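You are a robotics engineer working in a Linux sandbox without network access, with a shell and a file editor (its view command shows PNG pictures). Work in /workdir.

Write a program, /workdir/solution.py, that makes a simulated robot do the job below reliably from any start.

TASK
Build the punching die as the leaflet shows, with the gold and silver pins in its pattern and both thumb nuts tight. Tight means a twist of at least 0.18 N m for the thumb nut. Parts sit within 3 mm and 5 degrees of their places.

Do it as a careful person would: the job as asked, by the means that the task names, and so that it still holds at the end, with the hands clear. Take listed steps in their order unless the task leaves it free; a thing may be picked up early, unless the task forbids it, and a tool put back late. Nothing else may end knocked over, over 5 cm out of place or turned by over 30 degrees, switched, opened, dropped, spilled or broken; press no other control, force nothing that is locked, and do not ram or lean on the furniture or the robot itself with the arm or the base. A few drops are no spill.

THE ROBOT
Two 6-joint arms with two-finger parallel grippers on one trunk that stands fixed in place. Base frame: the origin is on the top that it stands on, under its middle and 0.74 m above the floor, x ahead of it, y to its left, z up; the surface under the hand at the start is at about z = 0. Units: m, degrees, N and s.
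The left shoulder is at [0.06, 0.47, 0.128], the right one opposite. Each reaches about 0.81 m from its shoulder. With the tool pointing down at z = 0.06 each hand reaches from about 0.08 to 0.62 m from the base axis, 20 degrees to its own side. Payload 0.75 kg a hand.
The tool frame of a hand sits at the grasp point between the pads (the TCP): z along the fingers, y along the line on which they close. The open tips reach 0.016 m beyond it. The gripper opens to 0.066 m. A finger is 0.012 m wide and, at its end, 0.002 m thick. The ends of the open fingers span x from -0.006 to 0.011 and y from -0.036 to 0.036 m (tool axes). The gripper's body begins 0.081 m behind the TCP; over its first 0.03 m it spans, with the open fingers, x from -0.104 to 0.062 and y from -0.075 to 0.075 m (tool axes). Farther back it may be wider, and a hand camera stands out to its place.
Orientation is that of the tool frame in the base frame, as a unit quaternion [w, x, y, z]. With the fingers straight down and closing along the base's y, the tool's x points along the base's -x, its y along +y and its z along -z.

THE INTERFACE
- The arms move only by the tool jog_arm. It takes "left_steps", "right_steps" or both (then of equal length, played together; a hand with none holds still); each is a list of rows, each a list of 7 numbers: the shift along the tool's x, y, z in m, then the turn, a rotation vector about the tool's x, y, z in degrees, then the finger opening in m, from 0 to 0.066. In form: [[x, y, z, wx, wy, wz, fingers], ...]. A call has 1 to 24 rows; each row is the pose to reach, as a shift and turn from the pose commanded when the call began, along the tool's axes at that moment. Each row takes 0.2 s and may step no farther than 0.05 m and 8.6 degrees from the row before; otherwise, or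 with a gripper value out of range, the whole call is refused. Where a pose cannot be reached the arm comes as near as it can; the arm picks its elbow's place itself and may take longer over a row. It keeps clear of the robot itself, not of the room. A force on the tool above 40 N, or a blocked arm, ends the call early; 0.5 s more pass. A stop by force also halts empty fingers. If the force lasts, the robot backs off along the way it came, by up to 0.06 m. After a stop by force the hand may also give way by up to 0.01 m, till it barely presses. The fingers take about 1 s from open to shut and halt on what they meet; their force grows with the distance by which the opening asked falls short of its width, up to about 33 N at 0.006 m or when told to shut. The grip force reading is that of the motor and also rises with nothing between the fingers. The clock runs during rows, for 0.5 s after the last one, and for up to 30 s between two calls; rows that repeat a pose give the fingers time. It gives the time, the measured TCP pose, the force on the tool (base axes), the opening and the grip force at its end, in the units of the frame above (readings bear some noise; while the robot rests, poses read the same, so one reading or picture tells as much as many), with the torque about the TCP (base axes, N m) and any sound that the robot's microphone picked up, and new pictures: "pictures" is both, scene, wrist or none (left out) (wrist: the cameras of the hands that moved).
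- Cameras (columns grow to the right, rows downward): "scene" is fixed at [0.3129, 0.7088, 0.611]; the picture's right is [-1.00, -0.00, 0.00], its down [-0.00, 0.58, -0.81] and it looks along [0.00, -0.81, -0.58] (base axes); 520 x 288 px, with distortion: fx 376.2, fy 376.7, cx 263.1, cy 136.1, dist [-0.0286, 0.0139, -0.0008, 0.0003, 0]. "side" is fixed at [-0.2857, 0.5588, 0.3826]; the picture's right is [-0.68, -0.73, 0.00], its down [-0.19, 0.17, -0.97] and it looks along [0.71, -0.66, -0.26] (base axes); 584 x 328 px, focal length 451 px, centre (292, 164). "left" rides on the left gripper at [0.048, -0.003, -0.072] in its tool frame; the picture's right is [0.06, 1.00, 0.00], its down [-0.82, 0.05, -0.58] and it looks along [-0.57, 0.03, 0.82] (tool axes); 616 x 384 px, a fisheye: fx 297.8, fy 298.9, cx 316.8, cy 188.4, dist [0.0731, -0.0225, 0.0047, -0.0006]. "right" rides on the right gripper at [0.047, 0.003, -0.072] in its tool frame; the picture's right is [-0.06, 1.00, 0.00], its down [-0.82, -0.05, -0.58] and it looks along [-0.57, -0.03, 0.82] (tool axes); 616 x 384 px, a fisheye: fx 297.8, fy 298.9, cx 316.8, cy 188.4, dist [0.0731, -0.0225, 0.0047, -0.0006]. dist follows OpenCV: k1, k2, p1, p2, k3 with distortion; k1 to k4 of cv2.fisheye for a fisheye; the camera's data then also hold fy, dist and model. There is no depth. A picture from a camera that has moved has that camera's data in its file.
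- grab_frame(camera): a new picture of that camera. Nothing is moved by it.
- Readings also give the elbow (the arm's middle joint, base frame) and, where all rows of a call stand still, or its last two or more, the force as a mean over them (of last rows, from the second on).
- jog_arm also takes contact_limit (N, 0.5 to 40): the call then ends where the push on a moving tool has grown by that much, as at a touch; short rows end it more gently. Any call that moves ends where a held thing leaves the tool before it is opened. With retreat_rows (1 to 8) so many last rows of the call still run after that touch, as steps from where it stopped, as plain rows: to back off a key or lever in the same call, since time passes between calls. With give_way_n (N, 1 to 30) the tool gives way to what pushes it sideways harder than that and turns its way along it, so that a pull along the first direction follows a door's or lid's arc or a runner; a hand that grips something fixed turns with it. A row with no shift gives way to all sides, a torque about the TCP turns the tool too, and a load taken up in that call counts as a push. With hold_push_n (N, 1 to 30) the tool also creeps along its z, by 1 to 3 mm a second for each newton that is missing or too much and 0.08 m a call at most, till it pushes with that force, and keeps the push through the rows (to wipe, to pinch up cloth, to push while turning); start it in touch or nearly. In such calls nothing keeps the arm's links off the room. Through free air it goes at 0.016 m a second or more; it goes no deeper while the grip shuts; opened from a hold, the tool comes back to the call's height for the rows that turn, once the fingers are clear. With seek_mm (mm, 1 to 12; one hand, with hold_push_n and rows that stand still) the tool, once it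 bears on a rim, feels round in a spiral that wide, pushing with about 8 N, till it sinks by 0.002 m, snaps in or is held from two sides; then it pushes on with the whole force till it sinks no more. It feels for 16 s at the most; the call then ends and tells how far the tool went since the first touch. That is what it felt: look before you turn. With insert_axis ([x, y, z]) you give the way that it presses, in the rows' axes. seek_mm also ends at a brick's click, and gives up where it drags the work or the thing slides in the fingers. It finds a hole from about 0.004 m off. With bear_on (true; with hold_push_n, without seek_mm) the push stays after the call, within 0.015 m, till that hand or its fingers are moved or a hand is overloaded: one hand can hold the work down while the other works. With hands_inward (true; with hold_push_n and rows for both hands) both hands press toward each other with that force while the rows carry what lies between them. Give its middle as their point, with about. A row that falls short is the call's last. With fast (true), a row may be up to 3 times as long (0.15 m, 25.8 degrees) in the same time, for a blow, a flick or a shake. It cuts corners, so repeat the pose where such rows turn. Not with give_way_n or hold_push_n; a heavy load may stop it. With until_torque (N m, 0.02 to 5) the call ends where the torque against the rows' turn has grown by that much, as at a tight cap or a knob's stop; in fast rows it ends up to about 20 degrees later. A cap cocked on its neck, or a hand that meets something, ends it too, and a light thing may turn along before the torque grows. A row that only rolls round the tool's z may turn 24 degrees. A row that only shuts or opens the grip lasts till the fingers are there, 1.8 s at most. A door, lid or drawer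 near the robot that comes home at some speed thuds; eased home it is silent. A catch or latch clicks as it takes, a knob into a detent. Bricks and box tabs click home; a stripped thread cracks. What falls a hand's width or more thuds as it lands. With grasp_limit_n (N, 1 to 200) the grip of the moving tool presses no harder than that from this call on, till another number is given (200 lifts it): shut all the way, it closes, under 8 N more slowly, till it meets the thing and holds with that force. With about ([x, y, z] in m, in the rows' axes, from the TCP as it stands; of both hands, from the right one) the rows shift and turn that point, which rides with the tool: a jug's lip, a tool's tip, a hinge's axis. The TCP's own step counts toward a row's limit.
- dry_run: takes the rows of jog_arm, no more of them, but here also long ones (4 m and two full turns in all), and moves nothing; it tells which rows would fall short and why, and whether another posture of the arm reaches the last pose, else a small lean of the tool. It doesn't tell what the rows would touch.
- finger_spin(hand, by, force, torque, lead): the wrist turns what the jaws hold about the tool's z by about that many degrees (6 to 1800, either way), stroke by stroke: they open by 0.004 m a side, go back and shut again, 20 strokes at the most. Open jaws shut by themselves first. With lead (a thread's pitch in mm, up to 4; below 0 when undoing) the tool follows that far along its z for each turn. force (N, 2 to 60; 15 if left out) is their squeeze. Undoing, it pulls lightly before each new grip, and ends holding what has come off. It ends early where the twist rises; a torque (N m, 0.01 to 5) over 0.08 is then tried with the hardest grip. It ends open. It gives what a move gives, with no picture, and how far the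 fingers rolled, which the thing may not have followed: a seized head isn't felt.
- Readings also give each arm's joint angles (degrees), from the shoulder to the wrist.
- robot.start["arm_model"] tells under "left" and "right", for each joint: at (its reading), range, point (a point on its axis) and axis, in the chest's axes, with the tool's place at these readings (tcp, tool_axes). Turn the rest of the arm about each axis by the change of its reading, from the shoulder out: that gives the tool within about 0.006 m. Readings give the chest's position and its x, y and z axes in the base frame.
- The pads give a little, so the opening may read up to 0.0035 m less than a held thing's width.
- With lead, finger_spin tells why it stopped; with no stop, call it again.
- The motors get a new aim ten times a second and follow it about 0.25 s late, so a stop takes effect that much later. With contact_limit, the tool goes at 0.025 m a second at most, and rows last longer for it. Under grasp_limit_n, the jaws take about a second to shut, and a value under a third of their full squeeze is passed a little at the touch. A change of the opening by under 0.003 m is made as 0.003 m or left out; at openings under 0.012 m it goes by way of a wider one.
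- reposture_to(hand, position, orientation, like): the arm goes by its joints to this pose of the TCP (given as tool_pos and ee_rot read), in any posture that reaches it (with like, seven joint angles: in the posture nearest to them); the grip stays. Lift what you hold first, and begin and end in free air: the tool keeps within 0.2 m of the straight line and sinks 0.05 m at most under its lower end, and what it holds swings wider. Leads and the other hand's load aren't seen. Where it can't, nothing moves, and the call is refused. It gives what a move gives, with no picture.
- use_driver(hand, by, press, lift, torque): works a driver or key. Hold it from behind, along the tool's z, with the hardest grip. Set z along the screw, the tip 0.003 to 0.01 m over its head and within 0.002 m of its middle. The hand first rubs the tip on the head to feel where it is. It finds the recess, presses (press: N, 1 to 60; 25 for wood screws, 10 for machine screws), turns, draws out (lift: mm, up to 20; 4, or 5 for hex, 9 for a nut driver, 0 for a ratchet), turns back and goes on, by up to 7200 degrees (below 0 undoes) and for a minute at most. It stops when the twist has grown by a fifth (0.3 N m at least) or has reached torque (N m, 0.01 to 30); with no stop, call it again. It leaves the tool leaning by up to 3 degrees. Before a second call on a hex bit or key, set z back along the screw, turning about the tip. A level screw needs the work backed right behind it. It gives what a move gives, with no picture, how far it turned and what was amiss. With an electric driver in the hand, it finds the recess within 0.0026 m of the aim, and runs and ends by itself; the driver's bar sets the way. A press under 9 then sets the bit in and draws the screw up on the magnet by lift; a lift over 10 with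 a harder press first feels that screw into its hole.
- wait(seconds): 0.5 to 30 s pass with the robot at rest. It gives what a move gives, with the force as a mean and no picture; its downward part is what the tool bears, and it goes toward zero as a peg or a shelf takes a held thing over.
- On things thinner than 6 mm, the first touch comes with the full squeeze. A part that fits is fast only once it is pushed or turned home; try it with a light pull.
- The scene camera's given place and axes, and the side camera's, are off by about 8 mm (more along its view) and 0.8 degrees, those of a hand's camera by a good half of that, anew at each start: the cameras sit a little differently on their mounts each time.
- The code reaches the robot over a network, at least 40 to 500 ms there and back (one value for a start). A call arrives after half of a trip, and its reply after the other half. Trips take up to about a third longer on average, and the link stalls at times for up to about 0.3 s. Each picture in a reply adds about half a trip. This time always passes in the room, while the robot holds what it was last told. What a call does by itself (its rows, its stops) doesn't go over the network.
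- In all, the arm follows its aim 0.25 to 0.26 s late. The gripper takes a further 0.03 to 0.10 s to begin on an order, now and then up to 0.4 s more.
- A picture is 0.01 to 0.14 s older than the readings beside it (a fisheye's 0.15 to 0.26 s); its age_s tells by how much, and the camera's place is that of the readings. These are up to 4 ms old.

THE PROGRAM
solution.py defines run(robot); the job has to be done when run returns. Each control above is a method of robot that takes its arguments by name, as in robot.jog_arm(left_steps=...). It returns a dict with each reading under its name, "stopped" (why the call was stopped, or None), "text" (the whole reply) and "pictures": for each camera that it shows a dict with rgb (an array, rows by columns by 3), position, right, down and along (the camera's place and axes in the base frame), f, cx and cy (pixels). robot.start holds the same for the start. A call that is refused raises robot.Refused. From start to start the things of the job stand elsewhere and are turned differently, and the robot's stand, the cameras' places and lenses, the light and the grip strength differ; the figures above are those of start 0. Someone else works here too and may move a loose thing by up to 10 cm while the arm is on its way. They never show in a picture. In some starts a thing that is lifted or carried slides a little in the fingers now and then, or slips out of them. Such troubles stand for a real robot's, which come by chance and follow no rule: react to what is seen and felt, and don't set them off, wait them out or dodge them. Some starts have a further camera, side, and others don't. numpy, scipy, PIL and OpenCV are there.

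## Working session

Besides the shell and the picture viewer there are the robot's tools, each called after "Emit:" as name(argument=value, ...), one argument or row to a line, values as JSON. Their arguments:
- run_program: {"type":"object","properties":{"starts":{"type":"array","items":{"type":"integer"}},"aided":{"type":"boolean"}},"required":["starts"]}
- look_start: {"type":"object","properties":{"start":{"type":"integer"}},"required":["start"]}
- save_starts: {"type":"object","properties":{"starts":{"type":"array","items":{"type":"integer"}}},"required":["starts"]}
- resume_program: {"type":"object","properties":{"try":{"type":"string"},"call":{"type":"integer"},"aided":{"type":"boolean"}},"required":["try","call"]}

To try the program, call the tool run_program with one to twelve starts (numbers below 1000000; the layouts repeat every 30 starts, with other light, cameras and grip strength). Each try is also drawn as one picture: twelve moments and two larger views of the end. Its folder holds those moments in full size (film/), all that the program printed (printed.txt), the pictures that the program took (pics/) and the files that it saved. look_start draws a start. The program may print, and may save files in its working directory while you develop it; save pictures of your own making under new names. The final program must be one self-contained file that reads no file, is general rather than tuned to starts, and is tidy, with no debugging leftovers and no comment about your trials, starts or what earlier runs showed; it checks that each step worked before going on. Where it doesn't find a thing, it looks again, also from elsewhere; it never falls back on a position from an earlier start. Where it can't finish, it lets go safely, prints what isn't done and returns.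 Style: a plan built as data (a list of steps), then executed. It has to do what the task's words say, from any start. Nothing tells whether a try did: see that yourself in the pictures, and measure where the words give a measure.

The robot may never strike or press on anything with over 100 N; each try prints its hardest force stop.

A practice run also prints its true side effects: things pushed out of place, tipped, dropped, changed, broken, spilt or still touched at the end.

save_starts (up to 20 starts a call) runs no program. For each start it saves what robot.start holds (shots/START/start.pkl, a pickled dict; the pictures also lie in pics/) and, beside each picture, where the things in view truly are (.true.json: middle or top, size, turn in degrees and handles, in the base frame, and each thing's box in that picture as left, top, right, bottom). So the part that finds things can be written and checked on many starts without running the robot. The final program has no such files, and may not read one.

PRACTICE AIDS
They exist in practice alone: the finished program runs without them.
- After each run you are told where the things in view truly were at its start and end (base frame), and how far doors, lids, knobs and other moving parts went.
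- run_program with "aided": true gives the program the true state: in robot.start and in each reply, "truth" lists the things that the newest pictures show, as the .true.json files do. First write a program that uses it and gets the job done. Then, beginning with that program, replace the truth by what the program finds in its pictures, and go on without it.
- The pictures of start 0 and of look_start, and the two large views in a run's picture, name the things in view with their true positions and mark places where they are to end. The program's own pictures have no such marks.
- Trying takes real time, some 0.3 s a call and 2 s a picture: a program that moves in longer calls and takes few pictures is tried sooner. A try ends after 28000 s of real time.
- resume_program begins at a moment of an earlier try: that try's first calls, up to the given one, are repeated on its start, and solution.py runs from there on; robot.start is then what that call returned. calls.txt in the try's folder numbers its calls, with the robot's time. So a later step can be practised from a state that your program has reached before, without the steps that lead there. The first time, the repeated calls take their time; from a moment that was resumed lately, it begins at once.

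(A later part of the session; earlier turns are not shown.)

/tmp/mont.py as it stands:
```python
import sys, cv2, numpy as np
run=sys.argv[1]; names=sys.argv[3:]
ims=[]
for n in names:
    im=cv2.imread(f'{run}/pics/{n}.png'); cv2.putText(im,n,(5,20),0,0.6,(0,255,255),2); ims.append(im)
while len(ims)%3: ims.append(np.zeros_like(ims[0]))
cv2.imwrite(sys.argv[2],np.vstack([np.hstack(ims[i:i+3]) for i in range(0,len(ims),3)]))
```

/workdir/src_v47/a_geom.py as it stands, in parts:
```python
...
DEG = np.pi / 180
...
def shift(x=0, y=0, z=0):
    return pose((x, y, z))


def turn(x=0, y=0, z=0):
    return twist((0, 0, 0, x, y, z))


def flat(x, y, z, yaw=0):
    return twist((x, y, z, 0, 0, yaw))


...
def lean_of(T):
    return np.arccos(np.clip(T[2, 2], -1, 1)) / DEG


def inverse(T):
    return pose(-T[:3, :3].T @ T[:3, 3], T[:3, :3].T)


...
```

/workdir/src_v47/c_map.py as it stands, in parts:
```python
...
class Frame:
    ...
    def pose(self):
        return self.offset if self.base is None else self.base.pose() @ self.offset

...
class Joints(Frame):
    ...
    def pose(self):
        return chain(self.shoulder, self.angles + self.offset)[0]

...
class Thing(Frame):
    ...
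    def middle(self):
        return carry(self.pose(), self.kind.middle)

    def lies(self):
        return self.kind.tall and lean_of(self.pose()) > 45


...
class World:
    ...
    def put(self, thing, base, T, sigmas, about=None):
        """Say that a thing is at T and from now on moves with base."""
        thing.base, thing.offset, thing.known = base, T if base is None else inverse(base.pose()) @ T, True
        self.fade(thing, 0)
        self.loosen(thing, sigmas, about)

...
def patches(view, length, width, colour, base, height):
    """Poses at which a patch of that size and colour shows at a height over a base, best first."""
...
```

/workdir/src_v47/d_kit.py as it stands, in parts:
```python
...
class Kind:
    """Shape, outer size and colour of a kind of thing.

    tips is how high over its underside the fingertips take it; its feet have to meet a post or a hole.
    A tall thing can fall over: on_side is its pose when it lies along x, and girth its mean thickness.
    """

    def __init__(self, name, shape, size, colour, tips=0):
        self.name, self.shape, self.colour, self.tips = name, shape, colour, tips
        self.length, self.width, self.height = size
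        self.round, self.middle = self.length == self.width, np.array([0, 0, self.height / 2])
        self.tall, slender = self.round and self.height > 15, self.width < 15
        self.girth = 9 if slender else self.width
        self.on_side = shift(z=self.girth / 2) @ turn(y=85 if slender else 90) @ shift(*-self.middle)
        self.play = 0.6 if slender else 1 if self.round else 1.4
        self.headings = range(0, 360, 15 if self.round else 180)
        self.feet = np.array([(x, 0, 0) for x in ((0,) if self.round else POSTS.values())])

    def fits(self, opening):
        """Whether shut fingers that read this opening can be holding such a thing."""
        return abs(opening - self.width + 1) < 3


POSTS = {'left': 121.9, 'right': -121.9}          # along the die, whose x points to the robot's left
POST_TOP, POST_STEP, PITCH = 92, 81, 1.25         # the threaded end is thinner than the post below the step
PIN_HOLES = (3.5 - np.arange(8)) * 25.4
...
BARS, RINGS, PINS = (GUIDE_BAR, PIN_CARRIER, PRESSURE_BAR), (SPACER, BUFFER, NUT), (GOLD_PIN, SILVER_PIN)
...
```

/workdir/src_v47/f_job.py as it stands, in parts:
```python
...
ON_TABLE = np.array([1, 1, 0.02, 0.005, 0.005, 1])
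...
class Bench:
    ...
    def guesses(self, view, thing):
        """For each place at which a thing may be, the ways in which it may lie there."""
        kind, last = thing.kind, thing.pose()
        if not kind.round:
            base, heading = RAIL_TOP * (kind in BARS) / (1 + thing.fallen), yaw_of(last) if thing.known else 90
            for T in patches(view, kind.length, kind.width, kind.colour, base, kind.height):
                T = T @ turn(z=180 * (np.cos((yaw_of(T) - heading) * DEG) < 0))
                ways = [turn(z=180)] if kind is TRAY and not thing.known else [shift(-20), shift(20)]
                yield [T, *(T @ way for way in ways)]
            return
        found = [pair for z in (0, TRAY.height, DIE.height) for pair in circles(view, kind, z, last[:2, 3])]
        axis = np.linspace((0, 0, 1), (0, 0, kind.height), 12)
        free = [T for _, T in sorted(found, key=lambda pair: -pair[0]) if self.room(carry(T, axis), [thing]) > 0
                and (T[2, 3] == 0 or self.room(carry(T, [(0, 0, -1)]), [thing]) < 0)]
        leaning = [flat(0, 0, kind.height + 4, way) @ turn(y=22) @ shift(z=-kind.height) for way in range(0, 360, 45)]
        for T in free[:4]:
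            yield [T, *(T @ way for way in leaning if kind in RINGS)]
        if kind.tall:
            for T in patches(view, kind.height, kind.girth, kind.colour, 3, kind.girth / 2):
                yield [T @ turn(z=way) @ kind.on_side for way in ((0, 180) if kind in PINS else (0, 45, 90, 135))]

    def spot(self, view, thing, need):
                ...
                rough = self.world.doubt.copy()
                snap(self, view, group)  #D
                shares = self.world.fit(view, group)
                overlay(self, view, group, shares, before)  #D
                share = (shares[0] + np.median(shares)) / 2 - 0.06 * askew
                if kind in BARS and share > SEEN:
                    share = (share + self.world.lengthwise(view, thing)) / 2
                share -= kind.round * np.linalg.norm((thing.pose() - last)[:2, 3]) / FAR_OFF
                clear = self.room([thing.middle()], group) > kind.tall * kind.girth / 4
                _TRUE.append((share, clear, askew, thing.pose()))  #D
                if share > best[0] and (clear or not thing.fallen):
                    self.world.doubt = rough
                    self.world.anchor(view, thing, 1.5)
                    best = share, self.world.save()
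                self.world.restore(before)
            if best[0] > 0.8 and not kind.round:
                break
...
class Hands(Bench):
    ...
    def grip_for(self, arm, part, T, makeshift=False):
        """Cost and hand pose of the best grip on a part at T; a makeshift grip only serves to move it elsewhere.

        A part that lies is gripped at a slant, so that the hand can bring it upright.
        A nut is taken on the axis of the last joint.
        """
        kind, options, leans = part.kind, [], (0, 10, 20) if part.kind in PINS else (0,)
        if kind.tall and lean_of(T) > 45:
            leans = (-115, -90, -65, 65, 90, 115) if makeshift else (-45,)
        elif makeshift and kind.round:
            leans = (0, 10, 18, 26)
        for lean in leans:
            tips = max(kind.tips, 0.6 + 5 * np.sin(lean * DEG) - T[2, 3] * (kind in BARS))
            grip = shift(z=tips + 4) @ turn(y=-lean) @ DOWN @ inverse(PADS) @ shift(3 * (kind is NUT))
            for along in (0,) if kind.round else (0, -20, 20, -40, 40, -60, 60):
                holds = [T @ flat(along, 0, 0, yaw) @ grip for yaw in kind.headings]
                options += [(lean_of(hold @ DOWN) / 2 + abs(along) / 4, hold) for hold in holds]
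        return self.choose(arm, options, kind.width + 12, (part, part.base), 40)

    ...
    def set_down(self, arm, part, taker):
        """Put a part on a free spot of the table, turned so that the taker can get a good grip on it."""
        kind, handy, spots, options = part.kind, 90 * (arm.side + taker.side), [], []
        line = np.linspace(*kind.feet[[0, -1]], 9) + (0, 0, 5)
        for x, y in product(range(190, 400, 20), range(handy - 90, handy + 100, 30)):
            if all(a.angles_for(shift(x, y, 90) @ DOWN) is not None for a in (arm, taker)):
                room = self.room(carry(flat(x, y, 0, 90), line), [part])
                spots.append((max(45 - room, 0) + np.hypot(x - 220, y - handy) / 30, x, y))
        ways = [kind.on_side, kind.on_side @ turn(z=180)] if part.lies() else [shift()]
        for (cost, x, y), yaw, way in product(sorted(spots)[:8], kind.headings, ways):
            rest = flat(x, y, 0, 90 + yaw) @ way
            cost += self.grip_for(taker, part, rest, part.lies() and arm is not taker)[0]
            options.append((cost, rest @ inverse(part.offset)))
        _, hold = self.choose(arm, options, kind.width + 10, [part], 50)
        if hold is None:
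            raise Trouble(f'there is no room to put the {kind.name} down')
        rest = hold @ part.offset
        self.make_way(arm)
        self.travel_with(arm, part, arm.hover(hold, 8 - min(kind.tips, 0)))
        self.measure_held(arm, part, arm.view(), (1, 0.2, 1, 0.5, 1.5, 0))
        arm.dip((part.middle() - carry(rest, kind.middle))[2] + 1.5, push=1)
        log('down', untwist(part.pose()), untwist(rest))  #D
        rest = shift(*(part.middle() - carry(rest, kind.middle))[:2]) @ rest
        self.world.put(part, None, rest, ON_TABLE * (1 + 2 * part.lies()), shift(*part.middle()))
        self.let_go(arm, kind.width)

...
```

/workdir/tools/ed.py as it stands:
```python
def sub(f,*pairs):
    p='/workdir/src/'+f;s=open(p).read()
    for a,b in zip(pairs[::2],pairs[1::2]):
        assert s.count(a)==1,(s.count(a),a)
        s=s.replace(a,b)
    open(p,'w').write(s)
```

```bash
cd /workdir && cat src/e_arm.py && cat dev/off.py && ls dev exp
```

```text
# ---------------------------------------------------------------- the arms

CAMERA_MOUNTS = {'left': (47.4, -2.9, -71.9, -28.11, -26.41, 83.63),
                 'right': (47.6, 2.8, -71.9, -26.88, -28.55, 90.2)}
JOINT_SCATTER = np.array([0.08, 0.12, 0.18, 0.1, 0.16, 0.14])
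SHOULDER, ROLL = np.eye(6)[[1, 5]]
SWING = 150                    # how far the last joint rolls either way
OPEN = 66
TRUNK = 100                    # no hand comes nearer than this to the robot's own axis


class Arm:
    """An arm with soft joints: each is told an angle that makes up for its sag and for its friction's drag."""

    def __init__(self, robot, world, name):
        self.robot, self.world, self.name = robot, world, name
        self.side = 1 if name == 'left' else -1
        self.joints = Joints(world, (60, 470 * self.side, 128))
        self.hand = Frame(world, self.joints, shift())
        self.camera = Frame(world, self.hand, twist(CAMERA_MOUNTS[name]))
        self.sag = np.array([0, 1.28, 0.32, 0, 0, -0.05])
        self.drag = np.array([0.14, 1.18, 0.48, 0.18, 0.25, 0.2])
        self.read(robot.start)
        strays = self.effect(self.hand.pose()[:3, 3]) / np.array([[6], [6], [3]])
        certainty = np.diag(np.array([1.5, 1.3, 1.3, 2.5, 2, 2]) ** -2) + strays.T @ strays
        world.doubt[self.joints.index, self.joints.index] = np.linalg.inv(certainty)
        self.told, self.grip = self.joints.angles.copy(), OPEN
        self.in_step, self.last_look = False, None

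    def read(self, reply):
        """Take in a reply; the tool's pose refines the coarse joint readings."""
        axes = Rotation.from_quat(np.roll(reply[self.name + '_ee_rot'], -1)).as_matrix()
        tool = pose(np.array(reply[self.name + '_tool_pos']) * 1000, axes)
        angles = np.delete(reply[self.name + '_joint angles'], 2) * (-self.side, 1, 1, -self.side, 1, -self.side)
        T, twists = chain(self.joints.shoulder, angles)
        effect, miss = adjoint(inverse(T)) @ twists, untwist(inverse(T) @ tool)
        self.joints.angles = angles + np.linalg.solve(effect.T @ effect + 2 * np.eye(6), effect.T @ miss)
        self.opening = reply[self.name + '_grip_width'] * 1000
        if np.abs(miss).max() > 3: log('BAD READ', miss)  #D
        return reply

    def angles_for(self, T):
        """Joint readings at which the hand truly is at T; None if it cannot get there."""
        angles = joint_angles(self.joints.shoulder, T @ inverse(self.hand.offset))
        if angles is not None and np.hypot(*T[:2, 3]) > TRUNK:
            angles -= self.joints.offset
            if ((angles > JOINT_RANGE[0]) & (angles < JOINT_RANGE[1])).all():
                return angles
        return None

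    def reach(self, T):
        angles = self.angles_for(T)
        if angles is None:
            raise Trouble(f'a place is beyond the reach of the {self.name} arm')
        return angles

    def get_in_step(self):
        """Give an absolute order, so that later relative rows start from a known pose."""
        self.told = self.joints.angles - self.sag
        T = chain(self.joints.shoulder, self.told)[0]
        x, y, z, w = Rotation.from_matrix(T[:3, :3]).as_quat().tolist()
        self.read(self.robot.reposture_to(hand=self.name, position=(T[:3, 3] / 1000).tolist(),
                                          orientation=[w, x, y, z]))
        self.in_step = True

    def jog(self, moves, pictures='none'):
        """Send twists of the tool as the rows of one call."""
        rows = [[*(move[:3] / 1000).tolist(), *move[3:].tolist(), float(self.grip) / 1000] for move in moves]
        reply = self.read(self.robot.jog_arm(**{self.name + '_steps': rows}, pictures=pictures))
        if reply['stopped'] or 'out of reach' in reply['text']:
            self.told, self.in_step = self.joints.angles.copy(), False
            raise Trouble(f'the {self.name} arm stopped early ({reply["stopped"] or "out of reach"})')
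        return reply

    def play(self, orders):
        """Go through a list of joint orders."""
        rows, before = [], self.told
        for order in orders:
            move = untwist(inverse(chain(self.joints.shoulder, before)[0]) @ chain(self.joints.shoulder, order)[0])
            count = int(max(np.linalg.norm(move[:3]) / 45, np.linalg.norm(move[3:]) / 8)) + 1
            rows.extend(np.linspace(before, order, count + 1)[1:])
            before = order
        for first in range(0, len(rows), 24):
            batch, origin = rows[first:first + 24], inverse(chain(self.joints.shoulder, self.told)[0])
            before = self.joints.angles  #D
            self.jog([untwist(origin @ chain(self.joints.shoulder, row)[0]) for row in batch])
            reply = self.robot.last  #D
            self.told = batch[-1]
            MOVES.append(dict(hand=self.name, before=before, rows=batch, after=self.joints.angles, grip=self.grip, w=self.opening, call=self.robot.count, t=reply['time_s'], F=reply[self.name + '_ft_force'], held=[t.kind.name for t in self.world.things if t.base is self.hand]))  #D

    def follow(self, path, free=True):
        """Run along a list of joint angles; in free air, learn sag and drag from where that ends."""
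        at, way, orders = self.joints.angles, np.zeros(6), []
        for angles in path:
            moves = np.abs(angles - at) > 0.03
            way, at = np.where(moves, np.sign(angles - at), way), np.where(moves, angles, at)
            orders.append(at - self.sag + way * self.drag)
        self.play(orders + orders[-1:])
        MOVES[-1].update(way=way, goal=at, free=free, sag=self.sag, drag=self.drag)  #D
        if free and self.in_step:
            lesson = np.clip(at - self.joints.angles, -0.6, 0.6) * 0.15
            self.sag, self.drag = self.sag - lesson * np.abs(way), np.clip(self.drag + lesson * way, 0.05, 2)

    def straight(self, start, end, pace):
        """Joint angles along a straight line, about pace mm apart and closer toward its end."""
        move = untwist(inverse(start) @ end)
        count = int(max(np.linalg.norm(move[:3]) / pace, np.linalg.norm(move[3:]) / 6) * 1.3) + 1
        return [self.reach(between(start, end, part)) for part in eased(count)]

    def slide(self, goal, pace=10, free=True):
        self.follow(self.straight(self.hand.pose(), goal, pace), free)

    def raised(self, T, level):
        """T lifted to a level, and drawn toward an easy upright pose as far as the reach demands."""
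        T = shift(z=max(level - T[2, 3], 0)) @ T
        easy = flat(280, 360 * self.side, T[2, 3], yaw_of(T @ DOWN)) @ DOWN
        for part in np.arange(0, 1, 0.01):
            angles = self.angles_for(between(T, easy, part))
            if angles is not None and angles[2] > JOINT_RANGE[0, 2] + 10 and angles[4] < JOINT_RANGE[1, 4] - 5:
                return between(T, easy, part)
        raise Trouble(f'the {self.name} arm cannot get over the work')

    def travel(self, goal, level):
        """Up to a level, across by the joints, and down to the goal; a hand that leans may come upright on the way."""
        start = self.hand.pose()
        up, over = (self.raised(T, level + WRIST_TO_TOOL * (1 + T[2, 2])) for T in (start, goal))
        path = self.straight(start, up, 20) if up[2, 3] > start[2, 3] + 2 else []
        a, b = self.angles_for(up), self.angles_for(over)
        count = int(max(np.linalg.norm((up - over)[:3, 3]) / 25, np.abs(b - a).max() / 7) * 1.3) + 1
        path += [a + (b - a) * part for part in eased(count)]
        if over[2, 3] > goal[2, 3]:
            path += self.straight(over, goal, 20)
        self.follow(path)
        if not self.in_step:
            self.get_in_step()

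    def effect(self, point):
        """How a point that rides with the hand moves per degree of each joint."""
        twists = self.joints.sway()
        return twists[:3] + np.cross(twists[3:].T, point).T * DEG

    def hover(self, goal, height):
        """The pose from which a dip by that height leads to the goal."""
        arm_length = np.linalg.norm((goal[:3, 3] - self.joints.shoulder)[:2])
        angles = self.reach(goal) + self.joints.offset - SHOULDER * height / arm_length / DEG
        return chain(self.joints.shoulder, angles)[0] @ self.hand.offset

    def aim(self, goal, points, within, height, tries):
        """Hover so that a dip takes points that ride with the hand to their places at the goal.

        The joints move in small jumps, so only those are moved that are worth their scatter.
        """
        places = carry(goal, points)
        weights = np.r_[np.tile((1, 1, 0.3), len(places)) / np.sqrt(len(places)), np.multiply((0.6, 0.6, 0.1), within)]
        for _ in range(tries):
            now = self.hand.pose()
            at, slant = carry(now, points), goal[:3, :3] @ untwist(inverse(now) @ goal)[3:]
            effect = np.vstack([*map(self.effect, at), self.joints.sway()[3:]])
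            miss = np.r_[(places - at).ravel(), slant]
            fall, above = -effect[2:-3:3].mean(0), -miss[2:-3:3].mean()
            miss -= effect[:, 1] * above / fall[1]
            effect -= np.outer(effect[:, 1], fall / fall[1])
            log('  aim', miss, above)  #D
            miss, effect = miss * weights, effect * weights[:, None]
            if np.linalg.norm(miss[:-3]) < within and np.linalg.norm(miss) < 1.5 * within and above > height - 2:
                return
            scatter, best = ((effect * JOINT_SCATTER) ** 2).sum(0) * 0.3, (np.inf, None)
            for used in np.indices((2, 1, 2, 2, 2, 2)).reshape(6, -1).T:
                step = np.linalg.solve((effect * used).T @ (effect * used) + 0.02 * np.eye(6), used * (miss @ effect))
                best = min(best, (((miss - effect @ step) ** 2).sum() + scatter @ used, step), key=lambda b: b[0])
            step = best[1]
            if not -1.5 < above - fall @ step - height < 3:
                step[1] = (above - fall @ step - height) / fall[1]
            log('     step', step)  #D
            self.follow([self.joints.angles + step])

    def dip(self, depth, slack=0.7, push=4):
        """Lower the hand by the shoulder alone: the other joints stay stuck, so it does not stray.

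        Gives what is left of the depth; a hand that is held up is told to go push mm farther.
        """
        start, fall = self.joints.angles, -self.effect(self.hand.pose()[:3, 3])[2]
        order = start - self.sag + SHOULDER * self.drag
        told = np.linspace(0, depth - 2, int(abs(depth) / 3) + 2)[1:]
        while True:
            self.play([order + SHOULDER * part / fall[1] for part in (*told, told[-1])])
            left = depth - (self.joints.angles - start) @ fall
            log('  dip', depth, 'told', told[-1], 'left', left)  #D
            if left < slack or told[-1] >= depth + push:
                return left
            told = [min(told[-1] + max(left, 1), depth + push)]

    def shake_down(self, depth):
        """Lower the hand while it sways by a few mm, so that what it holds finds its way; give how far it sank."""
        start, fall, rows = self.joints.angles, -self.effect(self.hand.pose()[:3, 3])[2], np.arange(1, 24)
        orders = start - self.sag + SHOULDER * self.drag + np.outer(rows / 23, SHOULDER * depth / fall[1])
        orders[:, 0] += 0.4 * np.sin(2 * np.pi * rows * 4 / 23)
        orders[:, 4] += 0.8 * np.sin(2 * np.pi * rows * 6 / 23)
        self.play([*orders, orders[-1]])
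        return (self.joints.angles - start) @ fall

        self.grip = opening
        self.play([self.joints.angles - self.sag] * 2)

    def roll_to(self, angle):
        """Turn the last joint alone; give the torque, in N m, with which it then bears clockwise."""
        way = angle - self.told[5]
        parts = np.linspace(0, way, int(abs(way) / 22) + 2)[1:]
        reply = self.jog(np.outer([*parts, way], ROLL))
        self.told = self.told + ROLL * way
        return -np.dot(reply[self.name + '_moment'], chain(self.joints.shoulder, self.joints.angles)[0][:3, 2])

    def view(self):
        """Take a picture. The hand's unexplained error is partly new wherever it has moved."""
        picture = self.jog([np.zeros(6)], 'wrist')['pictures'][self.name]
        now, keep = self.hand.pose(), 0
        if self.last_look is not None:
            move = untwist(inverse(self.last_look) @ now)
            keep = 0.98 * np.exp(-np.linalg.norm(move[:3]) / 400 - np.linalg.norm(move[3:]) / 150)
        self.hand.offset, self.last_look = twist(untwist(self.hand.offset) * keep), now
        self.world.fade(self.hand, keep)
        self.world.loosen(self.hand, np.sqrt(1 - keep ** 2) * np.array([1, 1, 1, 0.25, 0.25, 0.25]))
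        view = View(picture, self.camera)
        view.mask_fingers(self.opening)
        view.call = self.robot.count; view.opening = self.opening  #D
        return view


def eased(count):
    """Parts of a way, with a soft start and stop."""
    parts = np.arange(1, count + 1) / count
    return parts - np.sin(2 * np.pi * parts) / (4 * np.pi)


import sys,os,glob;sys.path.insert(0,'/workdir/tools')
os.system('/workdir/build.py -o' if 0 else 'true')
_src=''.join(open(f).read() for f in sorted(glob.glob('/workdir/src/*.py')));open('/tmp/_all.py','w').write(_src)
exec(compile(_src,'/tmp/_all.py','exec'))
from mont import mont
from plot import plot
from truth import truth
import json
_LINES=[]
def log(*a): _LINES.append(' '.join(map(str,a)))
class Fake:
    count=0
    def __init__(s,start): s.start=start
    def jog_arm(s,**k): return s.start
def start(s): return pickle.load(open(f'/workdir/shots/{s}/start.pkl','rb'))
def draw(job,view,things,scale=2,txt='',crop=None):
    im=cv2.resize(view.image[...,::-1].astype(np.uint8),None,fx=scale,fy=scale,interpolation=cv2.INTER_CUBIC)
    m=Marks(job.world,view,things)
    if len(m.pixel):
        d,st=view.nearest_edges(m,2)
        for u,a,b in zip(m.pixel,d,st): cv2.circle(im,tuple(np.round(((u+0.5)*scale-0.5)*16).astype(int).tolist()),int(7*scale**.7),(0,255,0) if abs(a)<.9 and b>2 else (255,0,255),-1,cv2.LINE_AA,4)
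    if crop: im=im[int(crop[1]*scale):int(crop[3]*scale),int(crop[0]*scale):int(crop[2]*scale)].copy()
    cv2.putText(im,txt,(3,14),0,.5,(0,255,255),1)
    return im
def rundir(r): r=str(r).split('/')+['*'];return glob.glob(f'/workdir/runs/{int(r[0]):03d}_start{r[1]}')[0]
def fits(r):
    out={};f=open(rundir(r)+'/fits.pkl','rb')
    try:
        while True: e=pickle.loads(zlib.decompress(pickle.load(f)));out[e['n']]=e
    except EOFError: return out
_S0=start(0)
def recall(r,e,base=0):
    job=Job(Fake(_S0));_load(job,e['state']);arm=job.arms[e['hand']]
    j=dict(_S0['pictures'][e['hand']]);j['rgb']=cv2.imread(rundir(r)+f"/v{e['call']}.png")[...,::-1].copy()
    v=View(j,arm.camera);v.mask_fingers(e['opening']);v.call=e['call'];v.opening=e['opening']
    return job,v,[job.world.frames[n] for n in e['things'] if isinstance(job.world.frames[n],Thing)]

def show(r,ns,out='/workdir/v/m1.png',cols=3,scale=0.85,crop=None,refit=True):
    F=fits(r);ims=[]
    for n in ns:
        job,v,th=recall(r,F[n]);sh=job.world.fit(v,th) if refit else [0]
        ims.append(draw(job,v,th,scale,f'#{n} c{v.call} {th[0].kind.name} {sh[0]:.2f}',crop))
    mont(ims,out,cols)
dev:
alias.py
ba.py
ba10.pkl
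base0.py
cal_finger.py
col.py
dry.py
drylie.py
e1.py
e2.py
e3.py
e4.py
e5.py
e6.py
err.py
errs.pkl
fingers.pkl
firstlook.py
kin.py
layouts.pkl
layouts.py
ld.py
lost.py
lying.py
mount.pkl
off.py
resp.py
sh.py
shp.py
survey.py
t1.py
t2.py
t3.py
tones.pkl
vis0.py
vis1.py
vis2.py

exp:
after.py
lean.py
ledge.py
mast.py
moved.py
nut.py
nut2.py
```

```bash
cd /workdir && python3 /tmp/mont.py runs/049_start265 /tmp/m1.png 153_right 155_right 158_right 160_right 162_right 165_right 169_left 171_left 173_left 176_left 178_left 180_left 183_left 185_left 191_right 198_right 201_right 203_right && python3 -c "
import cv2;im=cv2.imread('/tmp/m1.png');cv2.imwrite('/tmp/m1.png',cv2.resize(im,None,fx=.75,fy=.75,interpolation=cv2.INTER_AREA))"; cat dev/lying.py dev/drylie.py; cat tools/ed.py; cat exp/after.py; cat src/a_geom.py | sed -n 1,60p
```

```text
exec(open('/workdir/dev/off.py').read())
import re,time
def cases(r,lo,hi):
    F=fits(r);seen=set()
    for n,e in F.items():
        if lo<=e['call']<=hi and e['call'] not in seen and len(e['things'])==1: seen.add(e['call']);yield e
def test(r,lo,hi,near,ims):
    for e in cases(r,lo,hi):
        job,v,th=recall(r,e);t=th[0]
        if not t.kind.round or t.base is not None: continue
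        job.world.put(t,None,shift(*near,0),ON_TABLE);t.known=False;t.fallen=True;_TRUE.clear();t0=time.time()
        ok=job.spot(v,t,.45 if v.camera.pose()[2,3]>250 else .6);m=carry(t.pose(),t.kind.middle)
        al=sorted(_TRUE,key=lambda a:-a[0]);oth=[a for a in al if a[1] and (np.linalg.norm(carry(a[3],t.kind.middle)-m)>8 or abs(a[3][:3,2]@t.pose()[:3,2])<.9)]
        print(r,e['call'],t.kind,'cam z %.0f'%v.camera.pose()[2,3],ok,m.round(1),'lean %.0f'%lean_of(t.pose()),'best %.2f'%max([a[0] for a in al if a[1]],default=0),'other',[(round(float(a[0]),2),int(lean_of(a[3]))) for a in oth[:2]],'%d fits %.1fs'%(len(al),time.time()-t0))
        ims.append(draw(job,v,[t],.75,f"{r} {e['call']} {ok}"))
if __name__=='__main__':
    ims=[]
    for a in eval(sys.argv[1]): test(*a,ims)
    mont(ims[:16],'/workdir/v/m1.png',4)
"""dry run of lying parts"""
exec(open('/workdir/dev/dry.py').read().split("if __name__")[0])
import time,re
def prep(n,upto):
    global PLAN
    P=PLAN;PLAN=P[:upto];res,r,job=dry(n);PLAN=P;return r,job
def clearance(job,r,first,part):
    worst=[1e9,1e9]
    for h,q,w,c in r.path[first:]:
        T=chain(r.sh[h],q)[0];p=carry(T,gripper_points(w));worst=np.minimum(worst,[job.room(p,[part]),p[:,2].min()])
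    return worst
rng=np.random.default_rng(1)
for n,step in [(9,13),(9,16),(3,17),(19,23),(11,14),(12,18),(13,22),(14,21)]:
    r,job=prep(n,step);S=PLAN[step];kind=S[1];base=job.world.save()
    part=min((t for t in job.world.things if t.kind is kind and not t.rides_on(job.die)),key=lambda t:np.linalg.norm(t.pose()[:3,3]-job.arms[S[2]].joints.shoulder))
    for k in range(3):
        job.world.restore(base)
        while True:
            T=flat(rng.uniform(190,480),rng.uniform(-200,200),0,rng.uniform(0,360))@kind.on_side
            if job.room(carry(T,np.linspace((0,0,0),(0,0,kind.height),6)),[part])>kind.width/2+3: break
        job.world.put(part,None,T,ON_TABLE);part.fallen=True;job.part=part;_LINES.clear();first=len(r.path);t0=time.time()
        try: job.mount(*S[1:]);res='ok'
        except Trouble as e: res=str(e)+str([f.name for f in traceback.extract_tb(e.__traceback__)][2:])
        cs=[re.sub(r'\.\d*','',l.split('left' if 'left' in l else 'right')[1]).replace('  ',' ') for l in _LINES if l.startswith(('pick','thread'))]
        dn=[l[6:21] for l in _LINES if l.startswith('down')]
        print(n,kind,S[2],carry(T,kind.middle)[:2].round(),res,dn,cs[-2:],'%.1fs'%(time.time()-t0))
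        job.take_stock()
def sub(f,*pairs):
    p='/workdir/src/'+f;s=open(p).read()
    for a,b in zip(pairs[::2],pairs[1::2]):
        assert s.count(a)==1,(s.count(a),a)
        s=s.replace(a,b)
    open(p,'w').write(s)

def experiment(job, robot):
    for arm in job.arms.values():
        arm.read(robot.start); arm.told = arm.joints.angles.copy(); arm.grip = arm.opening; arm.get_in_step(); arm.last_look = None
    part = job.part
    job.world.put(part, None, shift(*part.home[1][:2, 3] * 0 + NEAR, 0), ON_TABLE); part.known = False; part.fallen = True
    number = 10 + len(job.riders(job.die)); mount = job.mount
    def first(*a):
        job.part = job.part or part; mount(*a)
    job.mount = first
    log('STEP', number, *PLAN[number])
    print(job.carry_out(PLAN[number], (Trouble, robot.Refused)), robot.count)
"""Build the punching die of the leaflet with two soft arms and their hand cameras.

Lengths are in mm and angles in degrees; only the calls to the robot use metres.
A pose is a 4 x 4 matrix, a twist is a small shift followed by a rotation vector.
"""
from itertools import product

import cv2
import numpy as np
from scipy.spatial.transform import Rotation

DEG = np.pi / 180


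class Trouble(Exception):
    """A step cannot be finished."""


# ---------------------------------------------------------------- poses

def pose(place=(0, 0, 0), axes=np.eye(3)):
    T = np.eye(4)
    T[:3, :3], T[:3, 3] = axes, place
    return T


def twist(x):
    return pose(x[:3], cv2.Rodrigues(np.asarray(x[3:], float) * DEG)[0])


def untwist(T):
    return np.r_[T[:3, 3], Rotation.from_matrix(T[:3, :3]).as_rotvec(degrees=True)]


def shift(x=0, y=0, z=0):
    return pose((x, y, z))


def turn(x=0, y=0, z=0):
    return twist((0, 0, 0, x, y, z))


def flat(x, y, z, yaw=0):
    return twist((x, y, z, 0, 0, yaw))


def yaw_of(T):
    return np.arctan2(T[1, 0], T[0, 0]) / DEG


def lean_of(T):
    return np.arccos(np.clip(T[2, 2], -1, 1)) / DEG


def inverse(T):
    return pose(-T[:3, :3].T @ T[:3, 3], T[:3, :3].T)


def carry(T, points):
    return np.asarray(points, float) @ T[:3, :3].T + T[:3, 3]
```

View /tmp/m1.png

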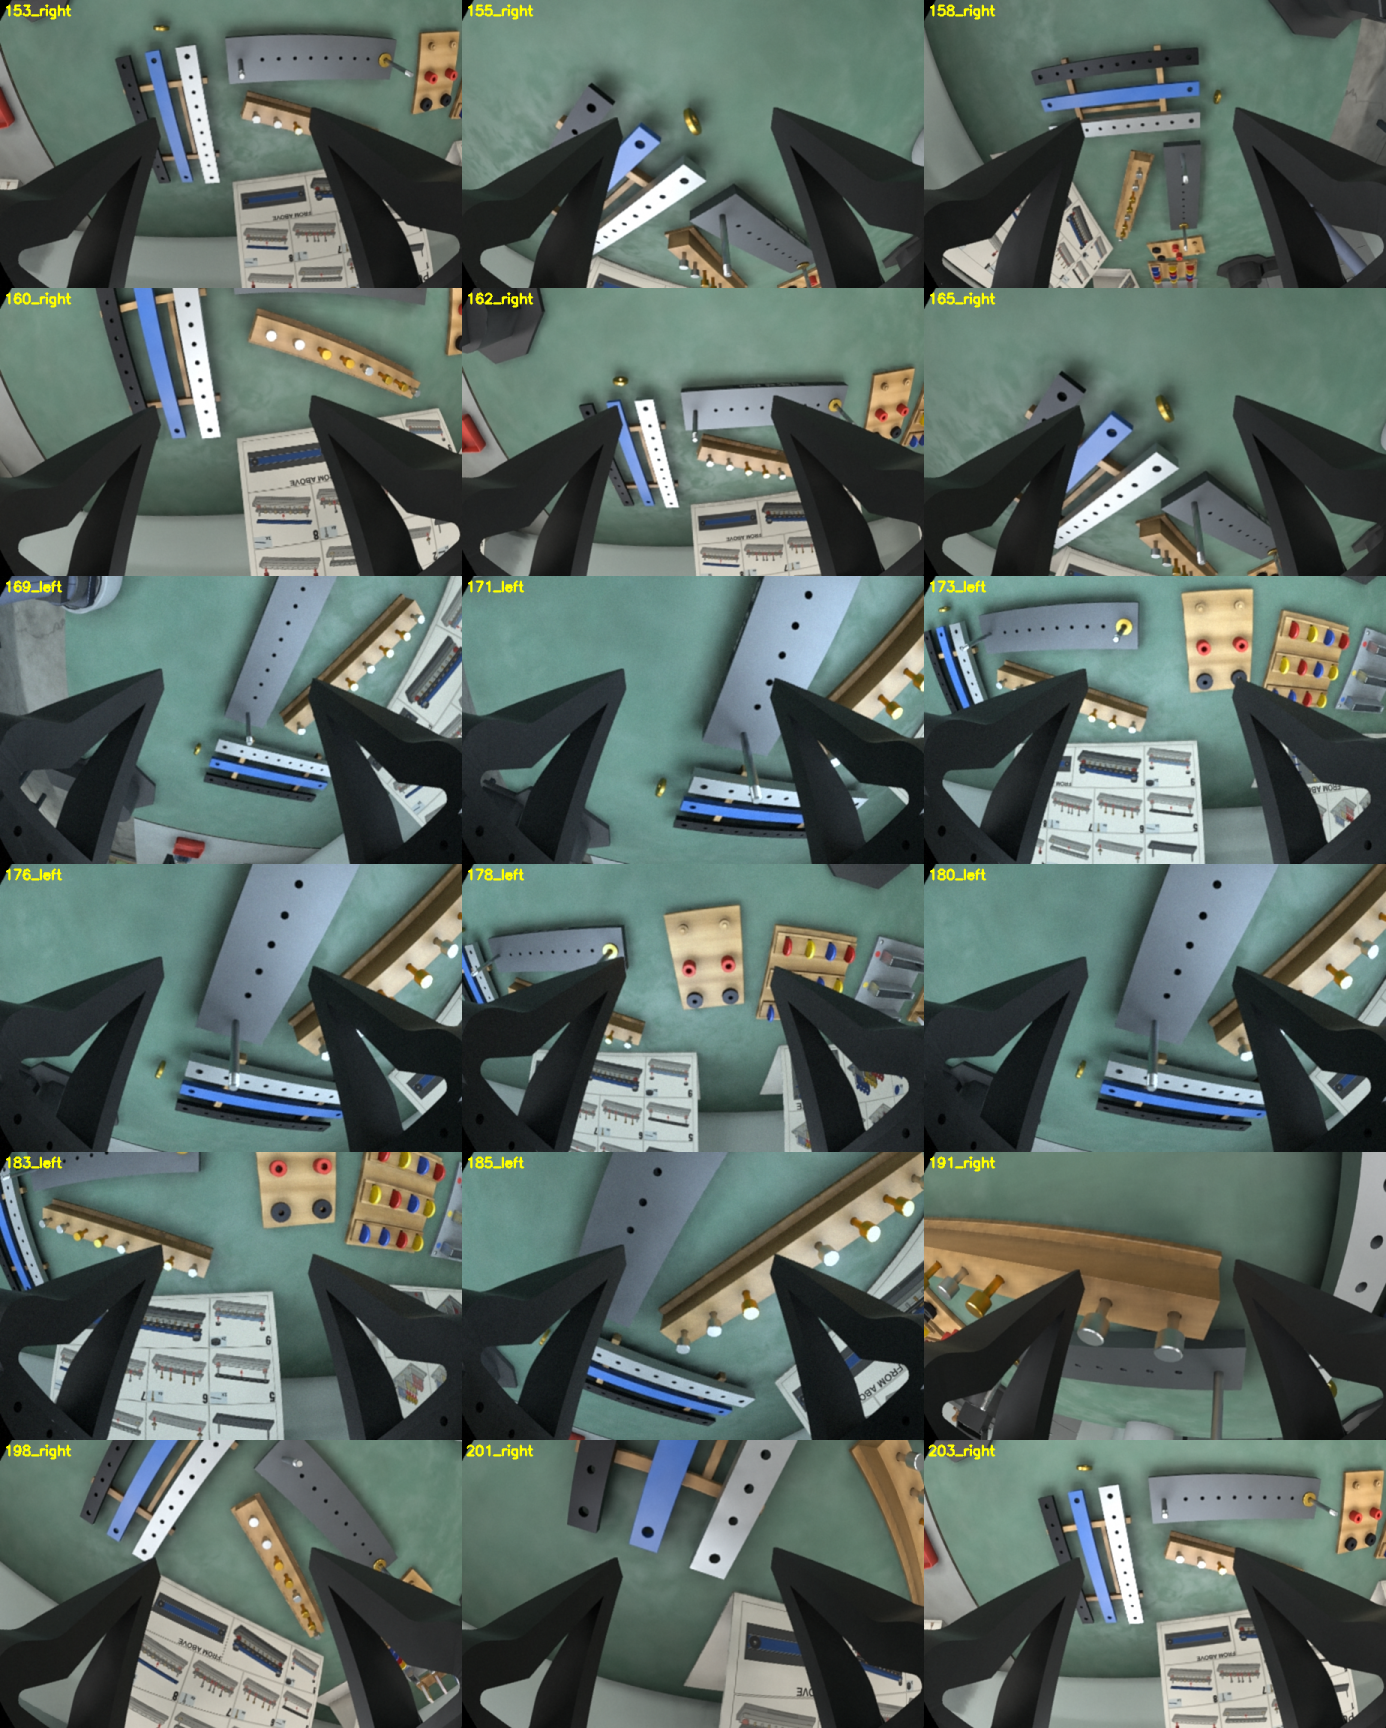

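```bash
cd /workdir && cat > /tmp/e.py <<'E'
import sys;sys.path.insert(0,'/workdir/tools')
from ed import sub
sub('d_kit.py',
'''    A tall thing can fall over: on_side is its pose when it lies along x, and girth its mean thickness.
''','''    A round thing can come to lie: on_side is its pose then, with its axis along x, and girth its mean thickness.
    laid is how it is put down from there: a tall one on its side, a flat one so aslant that it tips onto its face.
''',
'''        self.play = 0.6''','''        self.laid = self.on_side if self.tall else shift(z=self.width * 0.354) @ turn(y=45)
        self.play = 0.6''',
'''        return abs(opening - self.width + 1) < 3
''','''        return abs(opening - self.width + 1) < 3

    def lies(self, T):
        return self.round and lean_of(T) > (45 if self.tall else 65)
''')
sub('c_map.py','''        return self.kind.tall and lean_of(self.pose()) > 45
''','''        return self.kind.lies(self.pose())
''')
sub('f_job.py',
'''        if kind.tall:
            for T in patches(view, kind.height, kind.girth, kind.colour, 3, kind.girth / 2):
                yield [T @ turn(z=way) @ kind.on_side for way in ((0, 180) if kind in PINS else (0, 45, 90, 135))]
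''','''        ways = (0, 180) if kind in PINS else range(0, 180 if kind.tall else 360, 45)
        for T in patches(view, kind.height, kind.girth, kind.colour, 3, kind.girth / 2):
            yield [T @ turn(z=way) @ kind.on_side for way in ways]
''',
'''group) > kind.tall * kind.girth / 4''','''group) > (kind.tall or thing.lies()) * kind.girth / 4''',
'''        if kind.tall and lean_of(T) > 45:
''','''        if kind.lies(T):
''',
'''0.6 + 5 * np.sin(lean * DEG) - T[2, 3]''','''0.6 + 5 * np.sin(lean * DEG) * (lean < 45) - T[2, 3]''',
'''        ways = [kind.on_side, kind.on_side @ turn(z=180)] if part.lies() else [shift()]
        for (cost, x, y), yaw, way in product(sorted(spots)[:8], kind.headings, ways):
            rest = flat(x, y, 0, 90 + yaw) @ way
            cost += self.grip_for(taker, part, rest, part.lies() and arm is not taker)[0]
            options.append((cost, rest @ inverse(part.offset)))
''','''        lying = part.lies()
        ways = [kind.laid, kind.laid @ turn(z=180)] if lying else [shift()]
        for (cost, x, y), yaw, way in product(sorted(spots)[:8], kind.headings, ways):
            spot = flat(x, y, 0, 90 + yaw)
            cost += self.grip_for(taker, part, spot @ way if kind.tall else spot, lying and arm is not taker)[0]
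            options.append((cost, spot @ way @ inverse(part.offset)))
''',
'''        self.world.put(part, None, rest, ON_TABLE * (1 + 2 * part.lies()), shift(*part.middle()))
''','''        if lying and not kind.tall:
            rest = shift(*part.middle()[:2])
        self.world.put(part, None, rest, ON_TABLE * (1 + 2 * lying), shift(*part.middle()))
''')
E
python3 /tmp/e.py && ./build.py upto 13; sed -n 1,80p dev/dry.py
```

```text
"""kinematic dry run without vision: code paths, reach, clearance"""
exec(open('/workdir/dev/off.py').read())
LAY=pickle.load(open('/workdir/dev/layouts.pkl','rb'))
class Refused(Exception): pass
class Kin:
    Refused=Refused
    def __init__(s,n):
        s.start=start(n);s.count=0;j=Job(Fake(s.start));s.q={h:a.joints.angles.copy() for h,a in j.arms.items()};s.sh={h:a.joints.shoulder for h,a in j.arms.items()}
        s.cmd={h:chain(s.sh[h],s.q[h])[0] for h in s.q};a=j.arms['left'];s.leads=np.array([-a.sag-a.drag,-a.sag+a.drag]);s.w={h:66 for h in s.q};s.t=0;s.pics=0;s.path=[]
    def go(s,h,T):
        a=joint_angles(s.sh[h],T);s.cmd[h]=T
        if a is None: return False
        s.q[h]=np.clip(s.q[h],a-s.leads[1],a-s.leads[0]);s.path.append((h,s.q[h],s.w[h],s.count));return True
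    def reply(s,text=''):
        s.count+=1;s.t+=.8;r=dict(stopped=None,text=text,time_s=s.t,pictures=s.start['pictures'])
        for h,side in(('left',1),('right',-1)):
            T=chain(s.sh[h],s.q[h])[0];r[h+'_tool_pos']=T[:3,3]/1000;r[h+'_ee_rot']=np.roll(Rotation.from_matrix(T[:3,:3]).as_quat(),1)
            r[h+'_joint angles']=np.insert(s.q[h]*(-side,1,1,-side,1,-side),2,0);r[h+'_grip_width']=s.w[h]/1000;r[h+'_ft_force']=[0,0,0];r[h+'_moment']=[0,0,0]
        if hasattr(s,'job'):
            for h,a in s.job.arms.items():
                n=[t for t in s.job.riders(s.job.die) if t.kind is NUT and t.offset[0,3]*a.side>0]
                if n and s.w[h]<30: r[h+'_moment']=[0,0,float(np.interp(n[0].offset[2,3],(82,82.3,82.6),(.4,.19,.04)))+(.12*(n[0].offset[2,3]<82.3))]
        s.last=r
        return r
    def reposture_to(s,hand,position,orientation,**k):
        s.go(hand,pose(np.array(position)*1000,Rotation.from_quat(np.roll(orientation,-1)).as_matrix()));return s.reply()
    def finger_spin(s,hand,by,**k):
        s.w[hand]=35;r=s.reply(f'fingers rolled: {by}');n=[t for t in s.job.riders(s.job.die) if t.kind is NUT and t.offset[0,3]*s.job.arms[hand].side>0][0];r['stopped']='the twist rose' if n.offset[2,3]-by/360*1.25<83 else None;return r
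    def wait(s,**k): return s.reply()
    def jog_arm(s,left_steps=None,right_steps=None,pictures='none',**k):
        s.pics+=pictures!='none'
        for h,rows in(('left',left_steps),('right',right_steps)):
            if rows is None: continue
            assert 1<=len(rows)<=24;o=s.cmd[h];prev=np.eye(4)
            for r in rows:
                M=twist(np.r_[np.array(r[:3])*1000,r[3:6]]);d=untwist(inverse(prev)@M);prev=M;s.t+=.2
                assert np.linalg.norm(d[:3])<=50 and (np.linalg.norm(d[3:])<=8.6 or (np.abs(d[:5]).max()<1e-6 and abs(d[5])<=24)) and 0<=r[6]<=.066,(d,r)
                if not s.go(h,o@M): return s.reply('out of reach')
                if r[6]>0: s.w[h]=r[6]*1000
                else:
                    a=s.job.arms[h];p=carry(chain(s.sh[h],s.q[h])[0],[(3,0,12)])
                    t=min([t for t in s.job.world.things if t.kind.tips],key=lambda t:t.kind.shape.distance(carry(inverse(t.pose()),p)));s.w[h]=t.kind.width-1
        return s.reply()
def dry(n,verbose=False):
    r=Kin(n);job=r.job=Job(r);rng=np.random.default_rng(n);L=dict(LAY[n]);L['die']=flat(298+rng.normal()*8,-24+rng.normal()*8,0,90+rng.normal()*3);_LINES.clear()
    job.world.fit=lambda v,th:np.full(len(th),.9)
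    def spot(view,thing,need):
        job.world.put(thing,None,L[thing.kind.name],ON_TABLE)
        for m in [thing,*job.riders(thing)]: m.known=True
        return True
    job.spot=spot
    def sort_pins():
        for i in(0,3,6,7): job.riders(job.rack)[i].kind=SILVER_PIN
        for p in job.riders(job.rack): p.offset[2,3]=6
    job.sort_pins=sort_pins
    try:
        for k,step in enumerate(PLAN): job.part=None;getattr(job,step[0])(*step[1:])
        res='ok'
    except Trouble as e: res=f'FAIL {k} {step[:3]} {e}'
    return res,r,job
if __name__=='__main__':
    for n in map(int,sys.argv[1:]) if sys.argv[1:] else range(30):
        res,r,job=dry(n)
        cs=[(round(float(l.split()[-1]),1),l[:20]) for l in _LINES if l.startswith(('pick','thread'))]
        print(n,res,r.count,r.pics,round(r.t),sorted(cs)[:2],[l[6:22] for l in _LINES if l.startswith('down')])
```

Emit:
run_program(
  starts=[265],
)

```text
start 265: the program ran to its end; ended at 375 s after 171 calls; force stops 0; side effects: none; picture: runs/050_start265/film.png
truly, at the start (base frame, m): guide bar middle [0.403, -0.223, 0.019], turned 1.0 degrees; pin carrier middle [0.404, -0.331, 0.016], turned 1.0 degrees; pressure bar middle [0.403, -0.278, 0.016], turned 1.0 degrees; long punch pin middle [0.454, 0.075, 0.032], turned -109.0 degrees; short punch pin middle [0.466, 0.109, 0.03], turned -109.0 degrees; long punch pin middle [0.442, 0.041, 0.032], turned -109.0 degrees; short punch pin middle [0.43, 0.007, 0.03], turned -109.0 degrees; short punch pin middle [0.394, -0.094, 0.03], turned -109.0 degrees; long punch pin middle [0.418, -0.026, 0.032], turned -109.0 degrees; short punch pin middle [0.382, -0.128, 0.03], turned -109.0 degrees; long punch pin middle [0.406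, -0.06, 0.032], turned -109.0 degrees; brass spacer middle [0.254, 0.267, 0.021], turned -80.0 degrees; urethane buffer middle [0.313, 0.278, 0.02], turned -80.0 degrees; brass spacer middle [0.265, 0.208, 0.021], turned -80.0 degrees; urethane buffer middle [0.324, 0.219, 0.02], turned -80.0 degrees; thumb nut middle [0.372, 0.288, 0.017], turned 100.0 degrees
truly, at the end (base frame, m): guide bar middle [0.297, -0.025, 0.03], turned 90.0 degrees; pin carrier middle [0.404, -0.331, 0.016], turned 1.0 degrees; pressure bar middle [0.403, -0.278, 0.016], turned 1.0 degrees; long punch pin middle [0.454, 0.075, 0.032], turned -109.0 degrees; short punch pin middle [0.466, 0.109, 0.03], turned -109.0 degrees; long punch pin middle [0.442, 0.041, 0.032], turned -109.0 degrees; short punch pin middle [0.43, 0.007, 0.03], turned -109.0 degrees; short punch pin middle [0.394, -0.094, 0.03], turned -109.0 degrees; long punch pin middle [0.418, -0.026, 0.032], turned -109.0 degrees; short punch pin middle [0.382, -0.128, 0.03], turned -109.0 degrees; long punch pin middle [0.406, -0.06, 0.032], turned -109.0 degrees; brass spacer middle [0.297, 0.097, 0.021], turned -91.0 degrees; urethane buffer middle [0.313, 0.278, 0.02], turned -80.0 degrees; brass spacer middle [0.297, -0.147, 0.021], turned -122.0 degrees; urethane buffer middle [0.324, 0.219, 0.02], turned -80.0 degrees; thumb nut middle [0.372, 0.288, 0.017], turned 100.0 degrees
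all steps done 171 374.3
```

```bash
cd /workdir && grep -v "aim\|step \[\| dip \|fit#" runs/050_start265/log.txt | sed -n '/STEP 11/,$p' | cut -c1-200
```

```text
[81] STEP 11 mount spacer right die -121.9 92 18 t 191.9 real 114.76 17:32:42
[81] pick spacer left  0.56 [-54.   7. 121.   2.  51.  -4.] 21.21
[89] closed in [ 0.29 -0.35 -0.3  -0.22 -0.    0.19]
[90] grip 23.2
[92]   held [-0.44  0.07  5.21] [0.32 0.09 0.18] w 23.2
[93] TEXT jog_arm {'pictures': 'none'} ['stopped in row 24 (left hand): the held thing left the tool; the commanded pose is now the measured one'] stopped in row 24 (left hand): the held thing left th
[93] TROUBLE the left arm stopped early (stopped in row 24 (left hand): the held thing left the tool; the commanded pose is now the measured one)
[105] found again spacer [208.86   2.    -0.    -0.     0.    -0.45]
[105] pick spacer right  4.97 [73. 36. 78. -2. 68. -2.] 8.73
[112] closed in [ 0.25 -0.88 -0.1  -0.09  0.19  0.07]
[113] grip 23.0
[115]   held [-0.46 -0.08  4.54] [-0.03 -0.07 -0.16] w 23.0
[115] thread spacer right 1.37 [ 54.  19. 103.  -2.  61.  -7.] 35.03
[117]   held [-0.4  -0.11  4.58] [ 0.07 -0.03  0.05] w 23.0
[124]   held [-0.39 -0.11  4.5 ] [ 0.02 -0.   -0.08] w 23.0
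[124] dipped 0 [-0.06 -0.73 -6.36]
[128] seated 0.36
[131] mounted 0.8 [-0.03  0.22 -1.61 -0.   -0.    0.  ]
[131] STEP 12 mount guide bar right die 0 92 23 t 297.5 real 191.96 17:33:59
[131] pick guide bar right  1.13 [36. 24. 97. -2. 62. 34.] 14.98
[139] closed in [-0.48 -0.24  0.04 -0.24  0.19  0.08]
[140] grip 29.6
[142]   held [ 0.5  -0.08  1.7 ] [ 0.05 -0.19  0.08  0.05  0.05 -0.01] w 29.6
[142] thread guide bar right 2.19 [ 62.  37.  71.  -2.  74. -28.] 51.36
[145]   held [ 0.47 -0.1   1.73] [-0.03 -0.03  0.06 -0.02 -0.    0.01] w 29.6
[148]   held [ 0.48 -0.1   1.75] [ 0.01 -0.05  0.57  0.01  0.05 -0.54] w 29.6
[149] watched [ 120.35    1.06   93.32 -123.45    0.7    93.73] [ 0.96 -0.23  0.01  0.96 -0.01  0.06] [-0.18 -0.12  1.76] die [299.24 -21.95  -0.01   0.     0.    90.93]
[158]   held [ 0.46 -0.13  1.76] [ 0.65 -0.02  0.03  0.65  0.01 -0.03] w 29.6
[158] dipped 0 [-0.58 -0.05 -9.62 -0.54  0.09 -5.36]
[163]   held [ 0.47 -0.13  1.74] [ 0.01 -0.09 -0.02  0.01  0.09 -0.02] w 29.6
[163] worked 81 [0 0] [-0.22 71.06  0.65 73.8 ]
[168]   held [ 0.43 -0.12  1.78] [-0.04 -0.18  0.08 -0.04  0.2   0.01] w 29.6
[168] worked 29 [0 0] [-0.24 23.01 -0.01 23.97]
[171] mounted 0.98 [-0.08 -0.38  0.07  0.01  0.03 -0.01]
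[171] MAP die [299.11 -21.97  90.79]
[171] MAP tray [315.85 252.56  11.12]
[171] MAP rack [426.08  -5.51  71.27]
[171] MAP guide bar [299.11 -21.97  90.79]
[171] MAP pin carrier [ 408.87 -327.43    1.76]
[171] MAP pressure bar [ 408.12 -275.13    1.61]
```

```bash
cd /workdir && grep "^\[115\]" runs/050_start265/log.txt | cut -c1-100; N=$(grep "^\[115\].*fit#" runs/050_start265/log.txt | head -1 | sed 's/.*fit#\([0-9]*\).*/\1/'); ./build.py exp 50/265 $N exp/after.py && echo "NEAR = (255, -70)" >> solution.py
```

```text
[115]  fit#186 spacer:0.89 prior 0.4 n 113
[115]   held [-0.46 -0.08  4.54] [-0.03 -0.07 -0.16] w 23.0
[115] thread spacer right 1.37 [ 54.  19. 103.  -2.  61.  -7.] 35.03
resume 050_start265 call 115
```

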